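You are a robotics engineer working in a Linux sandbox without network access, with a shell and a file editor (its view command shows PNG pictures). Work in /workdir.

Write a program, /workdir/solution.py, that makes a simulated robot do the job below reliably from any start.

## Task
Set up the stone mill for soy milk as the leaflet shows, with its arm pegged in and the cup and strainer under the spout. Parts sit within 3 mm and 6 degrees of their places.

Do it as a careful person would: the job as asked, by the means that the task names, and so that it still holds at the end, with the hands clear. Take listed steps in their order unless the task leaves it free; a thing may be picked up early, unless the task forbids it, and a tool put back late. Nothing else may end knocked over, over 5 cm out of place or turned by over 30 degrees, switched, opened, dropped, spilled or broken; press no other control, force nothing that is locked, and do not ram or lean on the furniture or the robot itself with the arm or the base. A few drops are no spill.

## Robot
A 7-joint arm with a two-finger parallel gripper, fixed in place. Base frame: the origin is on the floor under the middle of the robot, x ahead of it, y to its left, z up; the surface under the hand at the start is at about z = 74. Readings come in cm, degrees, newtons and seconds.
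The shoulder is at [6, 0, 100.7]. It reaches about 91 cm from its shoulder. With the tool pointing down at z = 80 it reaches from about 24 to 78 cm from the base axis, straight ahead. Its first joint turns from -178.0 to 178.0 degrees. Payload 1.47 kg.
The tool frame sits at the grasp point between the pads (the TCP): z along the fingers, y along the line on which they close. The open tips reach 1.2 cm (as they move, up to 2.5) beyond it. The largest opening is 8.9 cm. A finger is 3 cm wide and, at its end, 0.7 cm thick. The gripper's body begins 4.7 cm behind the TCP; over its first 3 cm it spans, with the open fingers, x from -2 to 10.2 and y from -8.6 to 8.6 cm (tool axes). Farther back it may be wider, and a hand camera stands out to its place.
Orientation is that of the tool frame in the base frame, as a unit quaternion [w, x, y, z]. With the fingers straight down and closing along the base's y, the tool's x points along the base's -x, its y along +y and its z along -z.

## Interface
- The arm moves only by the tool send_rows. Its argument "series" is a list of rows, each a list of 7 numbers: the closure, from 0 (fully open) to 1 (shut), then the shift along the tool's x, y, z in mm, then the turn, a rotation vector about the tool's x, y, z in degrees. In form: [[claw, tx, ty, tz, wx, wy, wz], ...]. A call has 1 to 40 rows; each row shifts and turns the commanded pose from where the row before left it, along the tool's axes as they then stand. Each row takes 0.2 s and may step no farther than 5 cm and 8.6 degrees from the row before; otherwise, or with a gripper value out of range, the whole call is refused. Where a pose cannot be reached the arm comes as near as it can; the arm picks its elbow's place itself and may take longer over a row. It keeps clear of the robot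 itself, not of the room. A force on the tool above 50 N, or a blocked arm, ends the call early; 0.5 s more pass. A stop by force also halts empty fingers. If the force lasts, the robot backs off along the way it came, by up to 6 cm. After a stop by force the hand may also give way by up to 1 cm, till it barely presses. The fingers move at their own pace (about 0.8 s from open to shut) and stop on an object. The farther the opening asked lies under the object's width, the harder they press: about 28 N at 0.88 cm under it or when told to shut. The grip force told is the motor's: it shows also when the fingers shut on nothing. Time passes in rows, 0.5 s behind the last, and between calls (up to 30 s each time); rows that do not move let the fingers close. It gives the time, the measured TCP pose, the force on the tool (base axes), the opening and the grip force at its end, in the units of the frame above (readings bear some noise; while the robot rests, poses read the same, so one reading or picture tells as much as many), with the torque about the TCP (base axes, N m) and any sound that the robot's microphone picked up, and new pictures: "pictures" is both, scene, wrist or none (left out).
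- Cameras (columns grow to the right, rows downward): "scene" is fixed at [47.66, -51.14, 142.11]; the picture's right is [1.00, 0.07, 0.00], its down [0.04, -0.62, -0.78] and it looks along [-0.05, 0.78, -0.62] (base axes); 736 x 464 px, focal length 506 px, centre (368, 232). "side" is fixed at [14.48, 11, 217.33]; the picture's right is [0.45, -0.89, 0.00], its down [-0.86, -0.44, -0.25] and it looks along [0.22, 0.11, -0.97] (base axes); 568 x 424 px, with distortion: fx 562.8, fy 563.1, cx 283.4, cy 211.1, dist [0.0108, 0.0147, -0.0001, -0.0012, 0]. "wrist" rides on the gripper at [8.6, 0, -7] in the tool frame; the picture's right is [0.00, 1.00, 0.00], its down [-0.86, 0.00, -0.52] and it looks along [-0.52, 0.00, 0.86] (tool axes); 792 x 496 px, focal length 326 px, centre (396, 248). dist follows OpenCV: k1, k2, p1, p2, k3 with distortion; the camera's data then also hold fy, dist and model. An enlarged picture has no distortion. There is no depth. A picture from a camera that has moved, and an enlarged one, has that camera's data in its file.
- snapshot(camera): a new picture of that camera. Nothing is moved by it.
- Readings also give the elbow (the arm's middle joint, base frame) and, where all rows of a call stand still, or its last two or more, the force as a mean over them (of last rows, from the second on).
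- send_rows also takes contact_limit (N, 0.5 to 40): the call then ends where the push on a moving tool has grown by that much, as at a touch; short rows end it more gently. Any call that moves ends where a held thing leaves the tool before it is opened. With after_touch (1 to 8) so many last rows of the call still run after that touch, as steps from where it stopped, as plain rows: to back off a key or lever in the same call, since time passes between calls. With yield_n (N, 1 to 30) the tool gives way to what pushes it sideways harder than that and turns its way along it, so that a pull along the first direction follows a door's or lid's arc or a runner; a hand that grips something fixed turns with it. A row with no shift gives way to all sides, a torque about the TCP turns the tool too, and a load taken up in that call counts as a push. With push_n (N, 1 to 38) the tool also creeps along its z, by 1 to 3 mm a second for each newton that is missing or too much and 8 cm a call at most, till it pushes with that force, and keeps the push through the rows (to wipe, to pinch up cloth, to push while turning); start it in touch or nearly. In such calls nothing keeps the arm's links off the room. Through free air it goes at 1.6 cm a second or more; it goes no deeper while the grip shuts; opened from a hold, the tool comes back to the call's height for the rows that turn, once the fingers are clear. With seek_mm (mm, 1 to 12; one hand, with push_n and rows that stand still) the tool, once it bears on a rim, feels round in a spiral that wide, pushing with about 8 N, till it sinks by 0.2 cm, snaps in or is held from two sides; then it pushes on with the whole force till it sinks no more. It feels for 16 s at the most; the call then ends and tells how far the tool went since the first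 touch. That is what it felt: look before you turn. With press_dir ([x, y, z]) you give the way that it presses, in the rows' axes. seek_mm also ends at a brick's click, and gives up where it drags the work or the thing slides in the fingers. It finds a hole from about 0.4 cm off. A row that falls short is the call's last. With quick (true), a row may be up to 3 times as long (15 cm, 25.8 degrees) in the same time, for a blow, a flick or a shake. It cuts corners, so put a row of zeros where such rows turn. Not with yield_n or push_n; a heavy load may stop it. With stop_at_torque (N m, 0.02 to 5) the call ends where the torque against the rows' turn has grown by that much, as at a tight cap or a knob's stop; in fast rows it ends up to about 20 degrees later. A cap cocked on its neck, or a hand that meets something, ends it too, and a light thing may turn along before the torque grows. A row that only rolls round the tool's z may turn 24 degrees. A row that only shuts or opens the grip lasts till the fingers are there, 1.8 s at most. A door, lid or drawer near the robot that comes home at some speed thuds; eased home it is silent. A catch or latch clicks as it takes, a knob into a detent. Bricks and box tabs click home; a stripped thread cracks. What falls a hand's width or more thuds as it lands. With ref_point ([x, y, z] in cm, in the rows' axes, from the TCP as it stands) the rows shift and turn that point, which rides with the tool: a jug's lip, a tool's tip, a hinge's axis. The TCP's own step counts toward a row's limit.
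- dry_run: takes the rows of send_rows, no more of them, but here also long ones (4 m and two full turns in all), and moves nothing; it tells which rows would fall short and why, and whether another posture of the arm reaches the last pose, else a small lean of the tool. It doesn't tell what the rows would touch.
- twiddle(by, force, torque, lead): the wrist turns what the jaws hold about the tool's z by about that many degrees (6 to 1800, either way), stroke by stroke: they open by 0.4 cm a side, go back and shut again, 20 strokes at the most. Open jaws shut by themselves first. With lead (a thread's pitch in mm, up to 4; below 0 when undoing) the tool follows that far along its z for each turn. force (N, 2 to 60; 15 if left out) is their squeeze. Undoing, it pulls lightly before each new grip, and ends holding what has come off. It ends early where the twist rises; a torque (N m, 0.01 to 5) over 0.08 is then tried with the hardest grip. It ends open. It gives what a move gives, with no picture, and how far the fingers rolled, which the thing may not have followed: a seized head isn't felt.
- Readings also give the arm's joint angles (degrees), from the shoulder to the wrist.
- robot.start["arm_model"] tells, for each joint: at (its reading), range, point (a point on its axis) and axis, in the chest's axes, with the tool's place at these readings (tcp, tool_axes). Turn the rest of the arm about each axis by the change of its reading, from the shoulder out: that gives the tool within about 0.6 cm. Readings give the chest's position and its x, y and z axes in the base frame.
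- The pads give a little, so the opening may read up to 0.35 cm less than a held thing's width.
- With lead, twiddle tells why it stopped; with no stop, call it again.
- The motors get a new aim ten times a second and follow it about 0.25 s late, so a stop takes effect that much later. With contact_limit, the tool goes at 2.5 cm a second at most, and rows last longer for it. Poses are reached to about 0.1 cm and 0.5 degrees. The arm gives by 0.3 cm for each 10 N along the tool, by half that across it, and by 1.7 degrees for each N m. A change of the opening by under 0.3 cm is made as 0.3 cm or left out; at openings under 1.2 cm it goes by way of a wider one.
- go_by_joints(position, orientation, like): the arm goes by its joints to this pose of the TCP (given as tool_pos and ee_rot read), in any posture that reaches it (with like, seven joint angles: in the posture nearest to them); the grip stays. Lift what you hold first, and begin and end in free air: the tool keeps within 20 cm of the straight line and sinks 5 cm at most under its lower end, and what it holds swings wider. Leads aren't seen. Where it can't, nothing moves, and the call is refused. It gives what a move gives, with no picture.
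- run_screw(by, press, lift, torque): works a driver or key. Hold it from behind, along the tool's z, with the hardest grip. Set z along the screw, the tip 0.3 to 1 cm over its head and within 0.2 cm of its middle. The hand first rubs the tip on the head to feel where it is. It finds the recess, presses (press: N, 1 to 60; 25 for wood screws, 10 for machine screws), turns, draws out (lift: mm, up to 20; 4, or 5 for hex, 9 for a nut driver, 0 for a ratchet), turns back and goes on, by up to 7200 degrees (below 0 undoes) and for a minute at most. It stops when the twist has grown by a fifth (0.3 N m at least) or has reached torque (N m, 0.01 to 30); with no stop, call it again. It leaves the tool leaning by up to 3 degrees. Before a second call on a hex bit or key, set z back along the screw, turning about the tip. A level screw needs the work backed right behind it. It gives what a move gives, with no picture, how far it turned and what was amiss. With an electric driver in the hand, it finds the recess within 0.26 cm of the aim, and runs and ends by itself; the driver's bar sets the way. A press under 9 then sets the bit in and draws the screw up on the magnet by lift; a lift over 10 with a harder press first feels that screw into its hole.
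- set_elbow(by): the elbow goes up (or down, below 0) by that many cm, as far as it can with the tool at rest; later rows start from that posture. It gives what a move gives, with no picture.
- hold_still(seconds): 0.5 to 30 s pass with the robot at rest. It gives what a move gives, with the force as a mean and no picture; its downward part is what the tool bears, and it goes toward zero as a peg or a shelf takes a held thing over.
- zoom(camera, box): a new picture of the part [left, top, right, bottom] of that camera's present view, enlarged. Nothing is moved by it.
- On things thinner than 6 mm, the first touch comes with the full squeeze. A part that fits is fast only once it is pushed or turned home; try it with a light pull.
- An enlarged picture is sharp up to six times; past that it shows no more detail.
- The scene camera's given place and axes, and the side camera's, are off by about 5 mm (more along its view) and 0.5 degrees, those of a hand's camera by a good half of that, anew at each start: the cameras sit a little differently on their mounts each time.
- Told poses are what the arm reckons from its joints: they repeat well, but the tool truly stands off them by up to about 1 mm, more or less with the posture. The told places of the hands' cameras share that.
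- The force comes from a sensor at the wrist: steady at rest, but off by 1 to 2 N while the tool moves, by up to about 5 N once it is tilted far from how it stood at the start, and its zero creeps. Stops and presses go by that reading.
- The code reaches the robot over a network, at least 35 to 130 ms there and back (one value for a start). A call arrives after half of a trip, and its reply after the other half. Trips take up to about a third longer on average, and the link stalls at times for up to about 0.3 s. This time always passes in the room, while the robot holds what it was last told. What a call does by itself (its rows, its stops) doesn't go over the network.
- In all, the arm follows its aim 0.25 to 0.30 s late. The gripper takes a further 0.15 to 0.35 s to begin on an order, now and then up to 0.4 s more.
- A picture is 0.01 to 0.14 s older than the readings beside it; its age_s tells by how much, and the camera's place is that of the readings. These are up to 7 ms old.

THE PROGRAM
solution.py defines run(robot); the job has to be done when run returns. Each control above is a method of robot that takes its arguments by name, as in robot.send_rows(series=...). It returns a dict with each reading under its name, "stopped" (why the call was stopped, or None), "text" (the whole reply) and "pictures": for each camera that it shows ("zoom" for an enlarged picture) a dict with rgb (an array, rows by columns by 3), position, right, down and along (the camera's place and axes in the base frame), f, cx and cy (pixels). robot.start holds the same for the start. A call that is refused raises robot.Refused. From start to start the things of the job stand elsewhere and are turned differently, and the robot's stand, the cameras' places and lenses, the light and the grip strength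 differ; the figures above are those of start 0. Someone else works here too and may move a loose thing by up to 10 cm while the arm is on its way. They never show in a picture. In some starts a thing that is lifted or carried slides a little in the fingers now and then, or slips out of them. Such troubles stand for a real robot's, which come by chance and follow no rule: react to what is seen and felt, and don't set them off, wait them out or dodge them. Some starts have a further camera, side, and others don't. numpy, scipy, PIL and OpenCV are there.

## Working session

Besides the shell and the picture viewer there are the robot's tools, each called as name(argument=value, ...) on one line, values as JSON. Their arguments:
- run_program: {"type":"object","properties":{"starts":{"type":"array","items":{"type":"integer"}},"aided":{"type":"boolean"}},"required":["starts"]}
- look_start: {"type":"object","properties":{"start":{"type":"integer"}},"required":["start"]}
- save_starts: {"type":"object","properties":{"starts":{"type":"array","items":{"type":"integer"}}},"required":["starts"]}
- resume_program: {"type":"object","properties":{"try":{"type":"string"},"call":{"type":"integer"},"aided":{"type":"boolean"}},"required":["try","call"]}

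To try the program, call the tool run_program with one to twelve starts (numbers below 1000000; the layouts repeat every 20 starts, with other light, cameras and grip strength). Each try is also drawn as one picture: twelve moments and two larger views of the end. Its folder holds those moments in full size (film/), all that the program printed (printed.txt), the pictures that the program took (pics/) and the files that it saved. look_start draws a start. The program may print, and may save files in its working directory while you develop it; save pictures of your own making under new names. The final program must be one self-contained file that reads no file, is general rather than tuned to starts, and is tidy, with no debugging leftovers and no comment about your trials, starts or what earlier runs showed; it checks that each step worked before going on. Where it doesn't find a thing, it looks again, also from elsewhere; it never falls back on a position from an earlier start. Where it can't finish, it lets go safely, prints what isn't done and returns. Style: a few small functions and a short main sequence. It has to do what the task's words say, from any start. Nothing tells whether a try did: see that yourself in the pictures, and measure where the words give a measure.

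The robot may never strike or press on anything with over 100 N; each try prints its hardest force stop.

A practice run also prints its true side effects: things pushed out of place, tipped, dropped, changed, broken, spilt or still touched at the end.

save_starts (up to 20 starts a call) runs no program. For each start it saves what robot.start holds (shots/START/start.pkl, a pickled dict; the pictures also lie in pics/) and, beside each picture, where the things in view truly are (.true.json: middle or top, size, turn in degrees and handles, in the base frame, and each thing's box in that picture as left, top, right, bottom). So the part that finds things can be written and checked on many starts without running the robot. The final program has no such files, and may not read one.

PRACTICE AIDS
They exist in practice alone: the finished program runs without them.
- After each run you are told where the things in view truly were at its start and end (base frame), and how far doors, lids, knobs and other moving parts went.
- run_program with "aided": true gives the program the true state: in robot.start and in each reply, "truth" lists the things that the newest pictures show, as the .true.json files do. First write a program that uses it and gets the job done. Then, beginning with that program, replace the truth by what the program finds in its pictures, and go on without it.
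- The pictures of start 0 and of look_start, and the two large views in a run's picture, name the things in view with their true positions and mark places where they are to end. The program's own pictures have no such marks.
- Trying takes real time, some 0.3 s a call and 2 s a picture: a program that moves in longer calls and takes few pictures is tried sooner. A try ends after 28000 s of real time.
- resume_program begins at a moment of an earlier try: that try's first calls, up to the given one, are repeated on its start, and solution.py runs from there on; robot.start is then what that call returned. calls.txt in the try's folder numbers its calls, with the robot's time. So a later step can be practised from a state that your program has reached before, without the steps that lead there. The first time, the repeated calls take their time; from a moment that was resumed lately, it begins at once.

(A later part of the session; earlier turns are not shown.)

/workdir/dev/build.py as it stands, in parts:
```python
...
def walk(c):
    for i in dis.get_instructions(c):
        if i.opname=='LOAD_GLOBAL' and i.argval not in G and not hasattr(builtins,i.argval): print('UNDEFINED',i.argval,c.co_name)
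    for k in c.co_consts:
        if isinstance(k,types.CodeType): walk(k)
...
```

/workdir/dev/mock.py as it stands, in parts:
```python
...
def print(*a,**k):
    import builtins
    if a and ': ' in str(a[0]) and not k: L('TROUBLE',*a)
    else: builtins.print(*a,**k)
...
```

```bash
cd /workdir; echo 4007; cat runs/035_start4007/log.txt | cut -c1-170 | head -40; ls runs/035_start4007 runs/035_start4007/pics | head -70; cat src/h_look.py | sed -n 1,120p
```

```text
4007
    0 c0 survey_room
    5 c0  find basin 0.13 [71.8 1.1 80.1]
   18 c4  find basin 0.35 [-3.8 -1.1 79.8]
   32 c7  find basin 0.29 [-11.6 -10.4 79.7]
   52 c11  find basin 0.87 [43.4 42.7 80.3]
   81 c15  find basin 0.31 [-31.2 -23.4 80.1]
  110 c20  find basin 0.86 [43.4 42.5 80.0]
  119 c24  TROUBLE the basin is not found
  119 c24 survey_room
  147 c24  find basin 0.13 [71.8 1.1 80.1]
  172 c27  find basin 0.35 [22.5 -0.6 80.0]
  192 c30  find basin 0.33 [-29.1 -11.0 80.2]
  225 c34  find basin 0.32 [-10.7 -7.6 79.8]
  259 c39  find basin 0.39 [1.4 5.8 80.0]
  290 c44  find basin 0.80 [43.4 42.7 80.1]
  299 c48  TROUBLE the basin is not found
  299 c48 survey_room
  316 c48  find basin 0.13 [71.8 1.1 80.1]
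  341 c51  find basin 0.26 [19.7 -4.3 80.1]
  371 c54  find basin 0.32 [-32.0 -14.6 80.1]
  398 c58  find basin 0.62 [43.4 42.7 80.2]
  433 c63  find basin 0.35 [7.1 -18.6 80.2]
  465 c68  find basin 0.83 [43.5 42.5 80.1]
  474 c72  TROUBLE the basin is not found
  475 c72 TROUBLE the mill is not found
  475 c72 end 157.8 cpu 65 MB 146
runs/035_start4007:
calls.txt
film
film.png
log.txt
pics
printed.txt
solution.py

runs/035_start4007/pics:
000_scene.json
000_scene.png
000_side.json
000_side.png
000_wrist.json
000_wrist.png
005_zoom.json
005_zoom.png
009_zoom.json
009_zoom.png
014_zoom.json
014_zoom.png
019_zoom.json
019_zoom.png
025_zoom.json
025_zoom.png
030_zoom.json
030_zoom.png
034_zoom.json
034_zoom.png
038_zoom.json
038_zoom.png
043_zoom.json
043_zoom.png
049_zoom.json
049_zoom.png
055_zoom.json
055_zoom.png
060_zoom.json
060_zoom.png
064_zoom.json
064_zoom.png
068_zoom.json
068_zoom.png
073_zoom.json
073_zoom.png
079_zoom.json
079_zoom.png
085_zoom.json
085_zoom.png
090_zoom.json
090_zoom.png


# ---------------------------------------------------------------- looking

def viewpoints(rig, centre, radius, distance, before, name, slants):
    """The best tool poses from which to see a place, or the named thing there, from a side unlike the views before."""
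    relief = relief_of(rig)
    aims = np.array([pose(centre) @ turn(Z, side) @ turn(Y, slant) @ turn(Z, roll) @ turn(X, 180)
                     for side, slant, roll in product(range(0, 360, 45), slants, range(0, 360, 45))])
    tools = aims @ shift(z=-distance) @ turn(X, -12) @ inverse(MOUNT)
    tools = tools[clearance_rise(rig, relief, tools) < -0.5]
    costs = stance_costs(rig.arm, rig.posture(), relief, tools)[1] + rig.noise(len(tools))
    points = rig.things[name].skin()[:, :3] if name else centre + circle(radius / 2, 0, 1)[:, :3]
    for k in np.flatnonzero(np.isfinite(costs)):
        camera = tools[k] @ MOUNT
        hidden = [body.hides(points[::len(points) // 20 + 1], camera[:3, 3]) for body in rig.others(name)]
        costs[k] += 4 * np.any(hidden, 0).mean()
        for view in before:
            costs[k] += 0.04 * max(55 - angle(view.eye - centre, camera[:3, 3] - centre), 0)
            costs[k] += 0.015 * max(85 - angle(view.camera[:3, 0], camera[:3, 0]), 0)
    return tools[np.argsort(costs)[:min(4, np.isfinite(costs).sum())]]


def look_at(rig, centre, radius, distance, before=(), name=None, slants=(15, 35)):
    """Takes a picture from the best viewpoint that the arm gets to, farther off and more aslant if need be."""
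    for farther, more in (0, ()), (6, (45,)), (14, (40, 55)):
        for tool in viewpoints(rig, centre, radius, distance + farther, before, name, slants + more):
            with suppress(Trouble):
                travel(rig, tool)
                return rig.picture(centre, radius)
    raise Trouble("no place to look from")


def views_of(rig, centre, radius, distance, count, **options):
    views = []
    for _ in range(count):
        views.append(look_at(rig, centre, radius, distance, views, **options))
    return views


def glimpse_basin(rig):
    """Finds the basin from where the hand starts, or else from high up to either side."""
    view = View(rig.robot.start["pictures"]["wrist"], width=rig.reading["grip_width"])
    ahead = heading_of(rig.tool()[:3, 3] - rig.arm.shoulder)
    for side in 0, -35, 35, -70, 70, 0:
        view.white = table_white(view)
        strength, basin = find("basin", [view], [], ground_grid(view.eye, 70, 1))
        if strength > 0.9:
            return basin
        way = turn(Z, ahead + side)[:3, 0]
        view = look_at(rig, (rig.arm.shoulder + 36 * way) * (1, 1, 0) + TABLE * Z, 60, 52, slants=(0,))
    raise Trouble("the basin is not found")


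def levelled(basin):
    return Body(basin.shape, shift(*basin.pose[:2, 3], TABLE) @ turn(Z, heading_of(basin.pose[:3, 0])))


def survey_basin(rig):
    """Finds the basin and calibrates the wrist camera on it; gives it, and wide views round it."""
    centre = glimpse_basin(rig).centre
    wide, close = [look_at(rig, centre, 60, 48, slants=(10,))], []
    rig.white = wide[0].white = table_white(wide[0])
    for _ in range(3):
        close.append(look_at(rig, centre, 17, 37, close, slants=(22,)))
        wide.append(rig.picture(centre, 60))
    strength, basin = find("basin", wide, [], ground_grid(centre, 25, 1))
    if strength < 0.5:
        raise Trouble("the basin is not found")
    basin, mounting = calibrate(levelled(basin), close + wide)
    if edge_support(basin, close, []) < 0.35:
        raise Trouble("the basin's edges don't fit")
    rig.mounting = mounting
    return basin, wide


def survey_room(rig):
    """Finds the basin, the table under it, and the mats and the leaflet round it."""
    basin, views = survey_basin(rig)
    rig.table, rig.things = find_table(basin, views, rig.arm.shoulder), {"basin": basin}
    views += [look_at(rig, apply(rig.table, (x, -15, 0)), 60, 48, slants=(10,)) for x in (-25, 25)]
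    furniture = find_furniture(basin, views, rig.table)
    if min(edge_support(body, views, [basin], 0.15, 0) for body in furniture.values()) < 0.35:
        raise Trouble("the mats or the leaflet are not found")
    rig.things |= furniture


def ground_round(rig, centre, reach):
    """A grid over the table round the centre, at the height of what a loose thing may rest on."""
    ground = ground_grid(centre, reach, 0.4)
    bases = [body for key, body in rig.things.items() if key not in SEATS or key in rig.mounted]
    ground[..., 2] = Relief(rig.table, bases).top(ground, 0.45)
    ground[(abs(apply(inverse(rig.table), ground)[..., :2]) > np.divide(TABLE_SIZE, 2)).any(2), 2] = -1e3
    return ground


def survey_parts(rig, names, centre, least=SURE):
    """Looks over the part of the table round the centre for the named parts, large ones first; says which it saw."""
    views, seen = views_of(rig, centre, 24, 42, 2, slants=(12, 24)), []
    for name in sorted(names, key=lambda key: -len(SHAPES[key].skin) * SHAPES[key].step ** 2):
        strength, body = find(name, views, rig.others(name), ground_round(rig, centre, 28))
        if strength > least:
            rig.things[name] = body
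            seen.append(name)
    return seen


def presence(body, views, others):
    """Up to 1: how well the part of the body that should show has its colours."""
    likes = [0.0]
    for view in views:
        skin, paint = body.skin()[::3], body.shape.paint[::3]
        seen = (unit(view.eye - skin[:, :3]) * skin[:, 3:]).sum(1) > 0.3
        seen[seen] = view.shows(skin[seen, :3], [body, *others])
        if seen.any():
            chroma = view.chroma(view.project(skin[seen, :3])[None])[0]
            likes += list(np.choose(paint[seen], [likeness(chroma, colour) for colour in body.shape.colours]))
    return np.mean(likes)
```

```bash
cd /workdir; for s in 4014 4015 4017 4019; do echo "#### $s"; grep -E "=====|TROUBLE|mounting|seen basin|seat moved|find (basin|rack|mat)" runs/035_start$s/log.txt | cut -c1-130 | head -42; done
```

```text
#### 4014
    4 c0  find basin 0.67 [47.9 -1.8 80.1]
   21 c4  find basin 0.97 [49.9 3.1 80.1]
   88 c27  find basin 1.00 [49.6 3.9 79.2]
  192 c35 mounting [1.8 -5.6 7.4]mm[-0.2 -0.4 0.7] basin [45.43 2.01 73.37]
  513 c51 ===== pivot
  605 c76  seen basin True col 0.46 edge 0.74 [49.77 3.48 79.21] tilt 0.1 yaw 19.3 
  606 c76  seat moved [2.3 -0.5 -0.7]mm[-0.0 -0.0 0.0]
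  633 c90  seen basin True col 0.47 edge 0.73 [49.79 3.45 79.19] tilt 0.1 yaw 19.3 
  633 c90  seat moved [0.1 -0.3 -0.2]mm[0.0 -0.0 0.0]
  666 c104  seen basin True col 0.45 edge 0.74 [49.79 3.47 79.19] tilt 0.1 yaw 19.3 
  666 c104  seat moved [0.1 0.1 -0.0]mm[0.0 0.0 0.0]
  694 c114  TROUBLE it does not go in
  754 c137   seen basin True col 0.63 edge 0.41 [49.58 3.67 79.23] tilt 0.1 yaw 19.2 
  832 c165  seen basin True col 0.51 edge 0.70 [49.77 3.49 79.22] tilt 0.1 yaw 19.2 
  832 c165  seat moved [1.2 -2.4 -0.1]mm[-0.0 0.0 0.0]
  882 c178  seen basin True col 0.46 edge 0.73 [49.75 3.48 79.19] tilt 0.1 yaw 19.2 
  882 c178  seat moved [-0.3 0.0 -0.2]mm[0.0 0.0 0.0]
  933 c191  seen basin True col 0.48 edge 0.72 [49.76 3.49 79.19] tilt 0.1 yaw 19.2 
  933 c191  seat moved [0.2 0.0 -0.1]mm[0.0 0.0 0.0]
  961 c201  TROUBLE it does not go in
 1018 c226   seen basin True col 0.64 edge 0.39 [49.66 3.63 79.20] tilt 0.1 yaw 18.9 
 1172 c263  seen basin True col 0.75 edge 0.72 [49.50 3.45 79.19] tilt 0.1 yaw 19.2 
 1172 c263  seat moved [-2.6 0.5 0.0]mm[-0.0 0.0 0.0]
 1210 c277  seen basin True col 0.74 edge 0.72 [49.50 3.44 79.20] tilt 0.1 yaw 19.2 
 1210 c277  seat moved [0.0 -0.1 0.1]mm[-0.0 0.0 0.0]
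 1245 c291  seen basin True col 0.75 edge 0.71 [49.50 3.45 79.20] tilt 0.0 yaw 19.2 
 1245 c291  seat moved [0.0 0.1 -0.1]mm[0.0 0.0 0.0]
 1284 c301  TROUBLE it does not go in
 1340 c324   seen basin True col 0.63 edge 0.43 [49.53 3.58 79.22] tilt 0.1 yaw 19.9 
 1509 c360  seen basin True col 0.53 edge 0.70 [49.64 3.30 79.20] tilt 0.1 yaw 19.9 
 1509 c360  seat moved [0.1 -3.0 -0.2]mm[-0.0 -0.0 -0.0]
 1536 c374  seen basin True col 0.53 edge 0.71 [49.65 3.28 79.21] tilt 0.1 yaw 19.9 
 1536 c374  seat moved [-0.1 -0.2 0.1]mm[-0.0 -0.0 -0.0]
 1562 c388  seen basin True col 0.54 edge 0.70 [49.66 3.30 79.22] tilt 0.1 yaw 19.8 
 1562 c388  seat moved [0.2 0.1 0.1]mm[-0.0 0.0 -0.0]
 1581 c398  TROUBLE it does not go in
 1633 c421   seen basin True col 0.67 edge 0.39 [49.71 3.46 79.22] tilt 0.1 yaw 19.6 
 1769 c459  seen basin True col 0.53 edge 0.64 [49.70 3.61 79.19] tilt 0.1 yaw 19.8 
 1769 c459  seat moved [1.3 2.8 -0.3]mm[0.0 0.0 0.0]
 1818 c472  seen basin True col 0.52 edge 0.63 [49.69 3.60 79.21] tilt 0.1 yaw 19.9 
 1818 c472  seat moved [-0.1 -0.1 0.2]mm[0.0 -0.0 0.0]
 1853 c486  seen basin True col 0.51 edge 0.63 [49.68 3.58 79.22] tilt 0.1 yaw 19.9 
#### 4015
    4 c0  find basin 1.32 [51.4 6.6 80.1]
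   53 c22  find basin 1.12 [51.3 6.7 80.4]
  155 c29 mounting [1.9 0.3 -2.8]mm[0.2 0.0 0.1] basin [46.96 5.65 74.51]
  505 c46 ===== pivot
  611 c76  seen basin False col 0.15 edge 0.21 [51.21 6.73 80.38] tilt 0.0 yaw 15.2 
  611 c76  seat moved [0.0 0.0 0.0]mm[0.0 0.0 0.0]
  611 c76  TROUBLE its seat has moved
  682 c101   seen basin True col 0.67 edge 0.46 [51.10 6.68 80.37] tilt 0.0 yaw 14.9 
  787 c132  seen basin False col 0.17 edge 0.22 [51.21 6.76 80.39] tilt 0.0 yaw 15.2 
  787 c132  seat moved [0.0 0.0 0.0]mm[0.0 0.0 0.0]
  787 c132  TROUBLE its seat has moved
  848 c156   seen basin True col 0.76 edge 0.37 [51.02 6.75 80.39] tilt 0.0 yaw 15.9 
 1000 c193  seen basin False col 0.26 edge 0.25 [51.06 6.60 80.35] tilt 0.0 yaw 15.9 
 1000 c193  seat moved [0.0 0.0 0.0]mm[0.0 0.0 0.0]
 1000 c193  TROUBLE its seat has moved
 1065 c221   seen basin True col 0.69 edge 0.51 [51.09 6.69 80.37] tilt 0.0 yaw 15.1 
 1239 c261  seen basin True col 0.42 edge 0.27 [51.16 6.79 80.34] tilt 0.0 yaw 15.1 
 1239 c261  seat moved [0.9 0.7 -0.3]mm[0.0 -0.0 0.0]
 1296 c283 seen basin True col 0.77 edge 0.55 [51.16 6.93 80.29] tilt 0.0 yaw 15.1 
 1296 c283 seat moved [0.4 1.4 -0.4]mm[-0.0 0.0 -0.0]
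 1296 c283 ===== stone
 1345 c302  TROUBLE it has slipped out
 1417 c328   seen basin True col 0.72 edge 0.47 [51.01 6.90 80.26] tilt 0.0 yaw 15.5 
 1515 c355  seen basin True col 0.55 edge 0.70 [51.16 6.85 80.36] tilt 0.0 yaw 15.1 
 1515 c355  seat moved [0.8 -0.3 0.6]mm[-0.0 -0.0 0.0]
 1566 c375 seen basin True col 0.77 edge 0.54 [51.15 6.74 80.35] tilt 0.1 yaw 15.1 
 1566 c375 seat moved [1.1 -0.4 -0.1]mm[-0.0 0.0 0.0]
 1566 c375 ===== arm
 1679 c404  seat moved [-0.6 0.6 0.7]mm[-0.0 0.0 1.6]
 1766 c427 seat moved [-1.7 -0.7 -0.1]mm[-0.0 -0.0 -0.4]
 1766 c427 ===== peg
 1947 c478  seat moved [0.4 1.3 -0.1]mm[0.0 -0.0 2.0]
 1979 c487  TROUBLE it has slipped out
 2062 c518   seen basin True col 0.57 edge 0.44 [51.08 6.85 80.33] tilt 0.1 yaw 14.9 
 2202 c569  TROUBLE it has slipped out
 2256 c595   seen basin True col 0.57 edge 0.46 [51.09 6.80 80.32] tilt 0.1 yaw 14.7 
 2336 c627  TROUBLE it has slipped out
 2399 c660   seen basin True col 0.64 edge 0.44 [51.09 6.71 80.32] tilt 0.1 yaw 14.9 
 2494 c696  seat moved [0.0 0.0 0.0]mm[0.0 0.0 0.0]
 2494 c696  TROUBLE its seat has moved
 2549 c723   seen basin True col 0.64 edge 0.47 [51.06 6.71 80.33] tilt 0.1 yaw 15.4 
 2651 c758  seat moved [0.0 0.0 0.0]mm[0.0 0.0 0.0]
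#### 4017
   16 c0  find basin 0.49 [54.3 47.9 80.2]
   42 c5  find basin 0.33 [-3.4 -1.3 79.9]
   71 c8  find basin 0.33 [-11.1 -9.6 79.8]
   94 c12  find basin 1.42 [52.4 39.9 80.1]
  136 c34  find basin 1.22 [52.8 39.7 79.4]
  243 c40 mounting [3.3 -4.3 5.3]mm[-0.7 -0.5 0.6] basin [53.83 43.88 73.55]
  535 c56 ===== pivot
  607 c82  seen basin True col 0.86 edge 0.72 [52.67 39.48 79.42] tilt 0.1 yaw -104.1 
  607 c82  seat moved [2.0 -0.5 -0.3]mm[0.0 0.0 0.0]
  679 c100 seen basin True col 0.71 edge 0.41 [52.66 39.37 79.50] tilt 0.0 yaw -104.1 
  679 c100 seat moved [1.1 0.1 0.7]mm[0.0 -0.0 -0.0]
  694 c104  TROUBLE it has moved
  718 c116   seen basin True col 0.78 edge 0.55 [52.72 39.60 79.53] tilt 0.0 yaw -104.2 
  735 c123 seen basin True col 0.69 edge 0.58 [52.71 39.58 79.39] tilt 0.0 yaw -104.2 
  735 c123 seat moved [0.2 -0.0 -1.4]mm[-0.0 -0.0 -0.0]
  735 c123 ===== stone
  825 c146  seen basin True col 0.43 edge 0.76 [52.72 39.52 79.39] tilt 0.0 yaw -104.2 
  825 c146  seat moved [-0.2 0.6 0.0]mm[-0.0 0.0 0.0]
  868 c163 seen basin True col 0.67 edge 0.53 [52.77 39.68 79.48] tilt 0.1 yaw -104.3 
  868 c163 seat moved [-0.2 -1.7 0.9]mm[-0.0 -0.0 -0.1]
  868 c163 ===== arm
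 1462 c297  TROUBLE the fingers met something
 1487 c312   seen basin True col 0.71 edge 0.49 [52.68 39.67 79.52] tilt 0.1 yaw -103.9 
 1620 c349  seat moved [0.0 0.0 0.0]mm[0.0 0.0 0.0]
 1701 c372 seat moved [-2.0 -1.7 -0.5]mm[-0.0 0.0 -0.4]
 1779 c397 seat moved [1.5 -1.4 -0.4]mm[-0.0 -0.0 -3.6]
 1862 c419 seat moved [-2.7 -0.0 -0.1]mm[0.0 0.0 0.0]
 1921 c443 seat moved [0.9 0.1 -2.0]mm[-0.0 -0.0 0.0]
 1921 c443 ===== peg
 2127 c515  TROUBLE it has moved
 2145 c527   seen basin True col 0.72 edge 0.51 [52.65 39.65 79.51] tilt 0.1 yaw -103.9 
 2732 c743  TROUBLE it is not found
 2758 c756   seen basin True col 0.74 edge 0.50 [52.69 39.71 79.50] tilt 0.1 yaw -104.1 
 2832 c776 seat moved [-0.5 0.9 -0.6]mm[0.0 0.0 -0.8]
 3129 c881  TROUBLE it is not found
 3154 c894   seen basin True col 0.77 edge 0.53 [52.63 39.70 79.51] tilt 0.1 yaw -104.2 
 3316 c931  seat moved [-1.7 0.6 0.5]mm[-0.0 0.0 -0.4]
 3535 c1004   TROUBLE it has moved
 3550 c1018   seen basin True col 0.71 edge 0.48 [52.63 39.74 79.50] tilt 0.1 yaw -104.2 
 3591 c1034 seat moved [1.7 -0.1 -0.2]mm[-0.0 -0.0 1.2]
 3849 c1143   TROUBLE it has moved
 3864 c1155   seen basin True col 0.75 edge 0.50 [52.67 39.62 79.52] tilt 0.1 yaw -103.8 
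#### 4019
   11 c0  find basin 1.41 [44.4 39.8 80.1]
   60 c22  find basin 1.21 [44.8 39.9 79.6]
  163 c28 mounting [-0.0 -1.9 5.1]mm[-0.4 -0.0 -0.1] basin [48.96 40.99 73.72]
  521 c49 ===== pivot
  605 c73  seen basin True col 0.56 edge 0.73 [44.67 39.92 79.61] tilt 0.1 yaw -164.5 
  605 c73  seat moved [0.7 -1.1 -0.1]mm[0.0 0.0 0.0]
  657 c92 seen basin True col 0.75 edge 0.51 [44.86 39.96 79.63] tilt 0.0 yaw -164.5 
  657 c92 seat moved [-2.0 0.2 0.2]mm[0.0 0.0 0.0]
  657 c92 ===== stone
  728 c116  seen basin True col 0.68 edge 0.72 [44.81 39.85 79.59] tilt 0.0 yaw -164.5 
  728 c116  seat moved [-0.9 0.7 -0.4]mm[0.0 0.0 -0.0]
  769 c133 seen basin True col 0.68 edge 0.65 [44.82 39.89 79.65] tilt 0.1 yaw -164.5 
  770 c133 seat moved [0.3 -0.2 0.6]mm[-0.0 -0.0 -0.1]
  770 c133 ===== arm
  852 c162  seat moved [0.0 0.0 0.0]mm[0.0 0.0 0.0]
  940 c184 seat moved [-1.5 -0.6 -0.0]mm[-0.0 0.0 0.4]
  989 c206 seat moved [0.0 0.1 0.0]mm[-0.0 -0.0 -0.4]
 1039 c228 seat moved [-0.8 0.6 0.2]mm[0.0 0.0 -0.4]
 1095 c253 seat moved [0.1 0.0 0.1]mm[0.0 -0.0 0.0]
 1144 c278 seat moved [-0.8 0.6 -0.7]mm[-0.0 0.0 -0.4]
 1144 c278 ===== peg
 1292 c333  seat moved [-0.6 -6.3 0.0]mm[-0.0 0.0 -8.4]
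 1375 c353 seat moved [-0.3 -1.8 0.5]mm[0.0 -0.0 -0.0]
 1375 c353 ===== handle
 1438 c378  seat moved [0.0 -3.0 0.2]mm[0.0 -0.0 -1.7]
 1489 c399 seat moved [0.1 0.6 0.0]mm[-0.0 0.0 0.4]
 1489 c399 ===== hopper
 1545 c422  seat moved [0.9 1.9 -0.2]mm[0.0 -0.0 0.0]
 1592 c440 seat moved [-0.5 -2.2 0.3]mm[-0.0 0.0 0.0]
 1592 c440 ===== cup
 1677 c469  seen basin True col 0.68 edge 0.52 [44.66 39.90 79.62] tilt 0.0 yaw -164.5 
 1677 c469  seat moved [1.6 -0.6 -0.3]mm[-0.0 -0.0 -0.0]
 1724 c488 seen basin True col 0.79 edge 0.48 [44.64 39.85 79.62] tilt 0.1 yaw -164.6 
 1724 c488 seat moved [0.3 0.4 -0.1]mm[-0.0 0.0 -0.0]
 1724 c488 ===== strainer
 1814 c514  seat moved [0.3 -0.4 -0.3]mm[-0.0 -0.0 -0.0]
 1861 c535 seat moved [-0.5 0.7 0.1]mm[0.0 -0.0 -0.0]
 1861 c535 ===== spout
 1932 c564  seen basin True col 0.56 edge 0.61 [44.66 39.85 79.60] tilt 0.0 yaw -164.6 
 1932 c564  seat moved [-0.2 -0.0 -0.1]mm[-0.0 -0.0 0.0]
 1986 c581 seen basin True col 0.58 edge 0.51 [44.61 39.82 79.60] tilt 0.1 yaw -164.5 
 1987 c581 seat moved [0.6 0.2 -0.0]mm[-0.0 0.0 0.0]
```

```bash
cd /workdir && grep -n "levelled" src/*.py && python3 - <<'E'
import ast,glob,collections
c=collections.defaultdict(list)
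for f in sorted(glob.glob('src/*.py')):
    t=ast.parse(open(f).read())
    for n in t.body:
        if isinstance(n,(ast.FunctionDef,ast.ClassDef)): c[n.name].append(f)
        elif isinstance(n,ast.Assign):
            for x in n.targets:
                for y in ast.walk(x):
                    if isinstance(y,ast.Name): c[y.id].append(f)
print({k:v for k,v in c.items() if len(v)>1})
E
wc -l src/*.py; cat dev/ed.py
```

```text
src/h_look.py:55:def levelled(basin):
src/h_look.py:70:    basin, mounting = calibrate(levelled(basin), close + wide)
src/h_look.py:142:def levelled(body):
src/h_look.py:151:    return levelled(bearer).pose @ SEATS[name].pose
src/h_look.py:156:    return levelled(rig.things[name]).pose if name == "basin" else place_of(rig, SEATS[name].on) @ SEATS[name].pose
src/h_look.py:230:    body = rig.things[on] if on == "arm" else levelled(rig.things[on])
src/h_look.py:295:        basin = fit(levelled(basin), views, [], (0.5, 0.3, 0.2, 0.1), LEVEL)
{'levelled': ['src/h_look.py', 'src/h_look.py']}
  281 src/a_geometry.py
  154 src/b_models.py
  155 src/c_vision.py
  236 src/d_search.py
   66 src/e_arm.py
  149 src/f_plan.py
  168 src/g_rig.py
  317 src/h_look.py
  419 src/i_work.py
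 1945 total
def sub(f,a,b):
    p='/workdir/src/'+f; s=open(p).read(); assert s.count(a)==1,(f,a,s.count(a)); open(p,'w').write(s.replace(a,b))
def put(f,name,text):
    """replace top-level function `name` by text"""
    import re
    p='/workdir/src/'+f; s=open(p).read(); a=s.index(f'\ndef {name}(')+1
    m=re.search(r'\n\n\n(?=\S)',s[a:]); b=a+m.start() if m else len(s.rstrip('\n'))
    open(p,'w').write(s[:a]+text.strip('\n')+s[b:])
```

```bash
cd /workdir && cat src/h_look.py
```

```text
# ---------------------------------------------------------------- looking

def viewpoints(rig, centre, radius, distance, before, name, slants):
    """The best tool poses from which to see a place, or the named thing there, from a side unlike the views before."""
    relief = relief_of(rig)
    aims = np.array([pose(centre) @ turn(Z, side) @ turn(Y, slant) @ turn(Z, roll) @ turn(X, 180)
                     for side, slant, roll in product(range(0, 360, 45), slants, range(0, 360, 45))])
    tools = aims @ shift(z=-distance) @ turn(X, -12) @ inverse(MOUNT)
    tools = tools[clearance_rise(rig, relief, tools) < -0.5]
    costs = stance_costs(rig.arm, rig.posture(), relief, tools)[1] + rig.noise(len(tools))
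    points = rig.things[name].skin()[:, :3] if name else centre + circle(radius / 2, 0, 1)[:, :3]
    for k in np.flatnonzero(np.isfinite(costs)):
        camera = tools[k] @ MOUNT
        hidden = [body.hides(points[::len(points) // 20 + 1], camera[:3, 3]) for body in rig.others(name)]
        costs[k] += 4 * np.any(hidden, 0).mean()
        for view in before:
            costs[k] += 0.04 * max(55 - angle(view.eye - centre, camera[:3, 3] - centre), 0)
            costs[k] += 0.015 * max(85 - angle(view.camera[:3, 0], camera[:3, 0]), 0)
    return tools[np.argsort(costs)[:min(4, np.isfinite(costs).sum())]]


def look_at(rig, centre, radius, distance, before=(), name=None, slants=(15, 35)):
    """Takes a picture from the best viewpoint that the arm gets to, farther off and more aslant if need be."""
    for farther, more in (0, ()), (6, (45,)), (14, (40, 55)):
        for tool in viewpoints(rig, centre, radius, distance + farther, before, name, slants + more):
            with suppress(Trouble):
                travel(rig, tool)
                return rig.picture(centre, radius)
    raise Trouble("no place to look from")


def views_of(rig, centre, radius, distance, count, **options):
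    views = []
    for _ in range(count):
        views.append(look_at(rig, centre, radius, distance, views, **options))
    return views


def glimpse_basin(rig):
    """Finds the basin from where the hand starts, or else from high up to either side."""
    view = View(rig.robot.start["pictures"]["wrist"], width=rig.reading["grip_width"])
    ahead = heading_of(rig.tool()[:3, 3] - rig.arm.shoulder)
    for side in 0, -35, 35, -70, 70, 0:
        view.white = table_white(view)
        strength, basin = find("basin", [view], [], ground_grid(view.eye, 70, 1))
        if strength > 0.9:
            return basin
        way = turn(Z, ahead + side)[:3, 0]
        view = look_at(rig, (rig.arm.shoulder + 36 * way) * (1, 1, 0) + TABLE * Z, 60, 52, slants=(0,))
    raise Trouble("the basin is not found")


def levelled(basin):
    return Body(basin.shape, shift(*basin.pose[:2, 3], TABLE) @ turn(Z, heading_of(basin.pose[:3, 0])))


def survey_basin(rig):
    """Finds the basin and calibrates the wrist camera on it; gives it, and wide views round it."""
    centre = glimpse_basin(rig).centre
    wide, close = [look_at(rig, centre, 60, 48, slants=(10,))], []
    rig.white = wide[0].white = table_white(wide[0])
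    for _ in range(3):
        close.append(look_at(rig, centre, 17, 37, close, slants=(22,)))
        wide.append(rig.picture(centre, 60))
    strength, basin = find("basin", wide, [], ground_grid(centre, 25, 1))
    if strength < 0.5:
        raise Trouble("the basin is not found")
    basin, mounting = calibrate(levelled(basin), close + wide)
    if edge_support(basin, close, []) < 0.35:
        raise Trouble("the basin's edges don't fit")
    rig.mounting = mounting
    return basin, wide


def survey_room(rig):
    """Finds the basin, the table under it, and the mats and the leaflet round it."""
    basin, views = survey_basin(rig)
    rig.table, rig.things = find_table(basin, views, rig.arm.shoulder), {"basin": basin}
    views += [look_at(rig, apply(rig.table, (x, -15, 0)), 60, 48, slants=(10,)) for x in (-25, 25)]
    furniture = find_furniture(basin, views, rig.table)
    if min(edge_support(body, views, [basin], 0.15, 0) for body in furniture.values()) < 0.35:
        raise Trouble("the mats or the leaflet are not found")
    rig.things |= furniture


def ground_round(rig, centre, reach):
    """A grid over the table round the centre, at the height of what a loose thing may rest on."""
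    ground = ground_grid(centre, reach, 0.4)
    bases = [body for key, body in rig.things.items() if key not in SEATS or key in rig.mounted]
    ground[..., 2] = Relief(rig.table, bases).top(ground, 0.45)
    ground[(abs(apply(inverse(rig.table), ground)[..., :2]) > np.divide(TABLE_SIZE, 2)).any(2), 2] = -1e3
    return ground


def survey_parts(rig, names, centre, least=SURE):
    """Looks over the part of the table round the centre for the named parts, large ones first; says which it saw."""
    views, seen = views_of(rig, centre, 24, 42, 2, slants=(12, 24)), []
    for name in sorted(names, key=lambda key: -len(SHAPES[key].skin) * SHAPES[key].step ** 2):
        strength, body = find(name, views, rig.others(name), ground_round(rig, centre, 28))
        if strength > least:
            rig.things[name] = body
            seen.append(name)
    return seen


def presence(body, views, others):
    """Up to 1: how well the part of the body that should show has its colours."""
    likes = [0.0]
    for view in views:
        skin, paint = body.skin()[::3], body.shape.paint[::3]
        seen = (unit(view.eye - skin[:, :3]) * skin[:, 3:]).sum(1) > 0.3
        seen[seen] = view.shows(skin[seen, :3], [body, *others])
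        if seen.any():
            chroma = view.chroma(view.project(skin[seen, :3])[None])[0]
            likes += list(np.choose(paint[seen], [likeness(chroma, colour) for colour in body.shape.colours]))
    return np.mean(likes)


def borne_out(body, views, others):
    edges = edge_support(body, views, others, power=0)
    return edges > 0.5 or edges > 0.25 and edges + presence(body, views, others) > 0.6


def identified(body, views, others):
    """A stricter test, for a thing that may be anywhere but inside another."""
    if not borne_out(body, views, others) or any(other.distance(body.centre[None])[0] < -0.3 for other in others):
        return False
    likely = edge_support(body, views, others, power=0) + presence(body, views, others) > 1.05
    return likely or support(body, views, others) > SURE


def in_sight(body, view, others):
    return len(view.visible_edges(body, others)) > 0.08 * len(body.shape.creases)


def has_bearer(rig, name):
    return SEATS[name].on in rig.mounted | {"basin"}


def levelled(body):
    return body.turned(align(body.pose[:3, 2], Z))


def seat_of(rig, name):
    """The pose in which the part sits on its bearer: the arm, with either face up, or a thing that stands level."""
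    bearer = rig.things[SEATS[name].on]
    if name == "handle":
        return bearer.pose @ turn(X, 180 * (bearer.pose[2, 2] < 0)) @ SEATS[name].pose
    return levelled(bearer).pose @ SEATS[name].pose


def place_of(rig, name):
    """The pose that the leaflet shows for the part, without the play of the parts under it."""
    return levelled(rig.things[name]).pose if name == "basin" else place_of(rig, SEATS[name].on) @ SEATS[name].pose


def way_to_place(rig, name, centre):
    """The level shift that takes the part's middle from here to its place."""
    return (apply(place_of(rig, name), SHAPES[name].centre) - centre) * (1, 1, 0)


def misfit(rig, name):
    """How far (cm, degrees) a part is from its seat, whichever of its like sides is up."""
    body, seat = rig.things[name], seat_of(rig, name)
    tilt, turned = (angle(body.pose[:3, axis], seat[:3, axis]) for axis in (2, 0))
    if name in ("pivot", "arm"):
        tilt = min(tilt, 180 - tilt)
    return np.linalg.norm(body.centre - apply(seat, body.shape.centre)), max(tilt, turned * (name not in ROUND))


def swivel_of(rig):
    """By how many degrees the mill's arm, held or not, points past the way that the leaflet shows."""
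    arm = rig.things["arm"].pose if "arm" in rig.things else rig.tool() @ rig.held.pose
    return heading_of(apply(inverse(seat_of(rig, "stone")) @ arm, (8.2, 0, 0)))


def is_seated(rig, name):
    jutting = (inverse(seat_of(rig, name)) @ rig.things[name].pose)[0, 3]
    if name == "arm" and "peg" not in rig.mounted and jutting > 0.15:
        return False
    if name == "handle" and np.linalg.norm(way_to_place(rig, name, rig.things[name].centre)) > 0.2 + 0.15 * rig.luck:
        return False
    limits = {"pivot": (0.45, 20), "peg": (0.28, 12), "stone": (0.28, 10), "strainer": (0.36, 5)}
    return np.less(misfit(rig, name), limits.get(name, (0.28, 5))).all()


def swivel(rig, degrees):
    """The move that turns things about the stone's axis."""
    return rig.things["stone"].pose @ turn(Z, degrees) @ rig.things["stone"].back


def carry_along(rig, names, move):
    for name in names:
        rig.things[name] = Body(SHAPES[name], move @ rig.things[name].pose)


def note_swivel(rig, degrees):
    carry_along(rig, rig.mounted & {"stone", "arm", "peg", "handle"}, swivel(rig, degrees))


def follow_tip(rig, name):
    """The arm or the peg, with its tip in the stone, tells how far that has been turned."""
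    crossing, farthest = {"arm": ((1.9, 0, 0), 6.2), "peg": ((0, 0, 0.485), 4.1)}[name]
    x, y, z = apply(rig.things["stone"].back @ rig.things[name].pose, crossing)
    if 3.3 < np.hypot(x, y) < farthest and abs(z - 2.085) < 0.4:
        note_swivel(rig, heading_of((x, y)))


def follow_mark(rig, mark, views, others, least):
    """Looks whether the stone has been turned a little, by a body that turns with it, if that shows well enough."""
    turned = {degrees: Body(mark.shape, swivel(rig, degrees) @ mark.pose) for degrees in np.arange(-12, 12.1, 0.4)}
    strength, degrees = max((edge_support(body, views, others, 0.07), degrees) for degrees, body in turned.items())
    if strength > least:
        note_swivel(rig, degrees)


def refit_bearer(rig, name, views):
    """Measures anew the thing that bears the named part; says whether it is where it was, as far as it shows."""
    on = SEATS[name].on
    if not any(in_sight(rig.things[on], view, rig.others(on)) for view in views):
        return True
    if on == "arm":
        # Views from the side don't tell how far the arm has been turned.
        if max(view.eye[2] for view in views) < rig.things[on].centre[2] + 5:
            return True
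        follow_mark(rig, rig.things[on], views, rig.others(on), 0.3)
    doubt = 0.1, 0.1, 0.05, 0.002, 0.002, 0.02 if on == "arm" else 0.002
    body = rig.things[on] if on == "arm" else levelled(rig.things[on])
    body = fit(body, views, rig.others(on), (0.3, 0.2, 0.1, 0.07, 0.05, 0.03), doubt)
    if not borne_out(body, views, rig.others(on)):
        return False
    rig.things[on] = body
    if on == "stone" and "peg" not in rig.mounted:
        follow_mark(rig, Body(PEG_HOLE, body.pose), views, rig.others(), 0.7)
    return True


def measured(rig, name, views, at_seat):
    """The part as the views show it; where poses fit them about alike, the one in its seat or as it was thought."""
    aim, others = rig.things[name], rig.others(name)
    strength, body = polish(name, best_fit([aim], views, others), views, others)
    if at_seat and name != "stone":
        snug = fit(Body(aim.shape, seat_of(rig, name)), views, others, (0.2, 0.1, 0.07, 0.05), NEAR)
        if support(snug, views, others) > strength - 0.03:
            strength, body = support(snug, views, others), snug
    if edge_support(body, views, others, power=0) < 0.6:
        rival = find(name, views, others, ground_round(rig, aim.centre, 6))
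        if rival[0] > max(strength + 0.1, SURE):
            return rival[1]
    return body


def inspect(rig, name):
    """Measures a part closely from two sides, starting from where it is thought to be; says whether it is there."""
    for _ in range(2):
        aim = rig.things[name]
        at_seat = has_bearer(rig, name) and misfit(rig, name)[0] < 2
        radius, distance = max(aim.shape.radius + 2, 6 * at_seat), 17 + 1.2 * aim.shape.radius
        views = views_of(rig, aim.centre, radius, distance, 2, name=name)
        body = measured(rig, name, views, at_seat)
        if not identified(body, views, rig.others(name)):
            return False
        rig.things[name] = body
        if np.linalg.norm(body.centre - aim.centre) < 2:
            break
    if name in ("arm", "peg") and "stone" in rig.mounted:
        follow_tip(rig, name)
    if at_seat:
        refit_bearer(rig, name, views)
    return True


def search(rig, name):
    """Looks for a part round where it was last, on its mat, then all over the table."""
    homes = [mat for mat in HOMES if name in HOMES[mat]]
    areas = [rig.things[key].centre for key in (name, *homes) if key in rig.things]
    for centre in areas + list(apply(rig.table, [(x, y, 0) for y in (-18, 12) for x in (0, -36, 36)])):
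        with suppress(Trouble):
            if survey_parts(rig, [name], centre, 0.7) and inspect(rig, name):
                return
        rig.things.pop(name, None)
    raise Trouble("it is not found")


def follow_basin(rig, views):
    """Looks whether the basin stands where it did; if not, finds it, and moves what is mounted along with it."""
    old, others = rig.things["basin"], rig.others("basin")
    basin = fit(best_heading(old, views, others), views, others, (0.3, 0.2, 0.1, 0.07, 0.05), LEVEL)
    if not borne_out(basin, views, others):
        strength, basin = find("basin", views, [], ground_grid(old.centre, 20, 1))
        if strength < 0.6:
            raise Trouble("the basin is not found")
        basin = fit(levelled(basin), views, [], (0.5, 0.3, 0.2, 0.1), LEVEL)
        basin = fit(best_heading(basin, views, []), views, [], (0.2, 0.1, 0.07, 0.05), LEVEL)
    if (abs(as_step(old.back @ basin.pose)) > (0.2, 0.2, 1, 1, 1, 0.01)).any():
        carry_along(rig, ["basin", *rig.mounted], basin.pose @ old.back)


def survey_mill(rig):
    """Looks over the mill, and unlists the mounted parts that are in sight but don't show in their seats."""
    views = views_of(rig, rig.things["basin"].centre, 24, 42, 3)
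    follow_basin(rig, views)
    if "arm" in rig.mounted:
        follow_mark(rig, rig.things["arm"], views, rig.others("arm"), 0.3)
    for name in [name for name in SEATS if name in rig.mounted and COVERS.get(name) not in rig.mounted]:
        others = rig.others(name)
        if not has_bearer(rig, name):
            rig.mounted.remove(name)
        elif any(in_sight(rig.things[name], view, others) for view in views):
            fits = [fit(rig.things[name], views, others, (*coarse, 0.07, 0.05), NEAR)
                    for coarse in ((), (0.3, 0.2, 0.1))]
            body = max(fits, key=lambda rival: edge_support(rival, views, others))
            rig.things[name] = spun_to_holes(body, views, others)[1] if name == "stone" else body
            if not (borne_out(rig.things[name], views, others) and is_seated(rig, name)):
                rig.mounted.remove(name)
```

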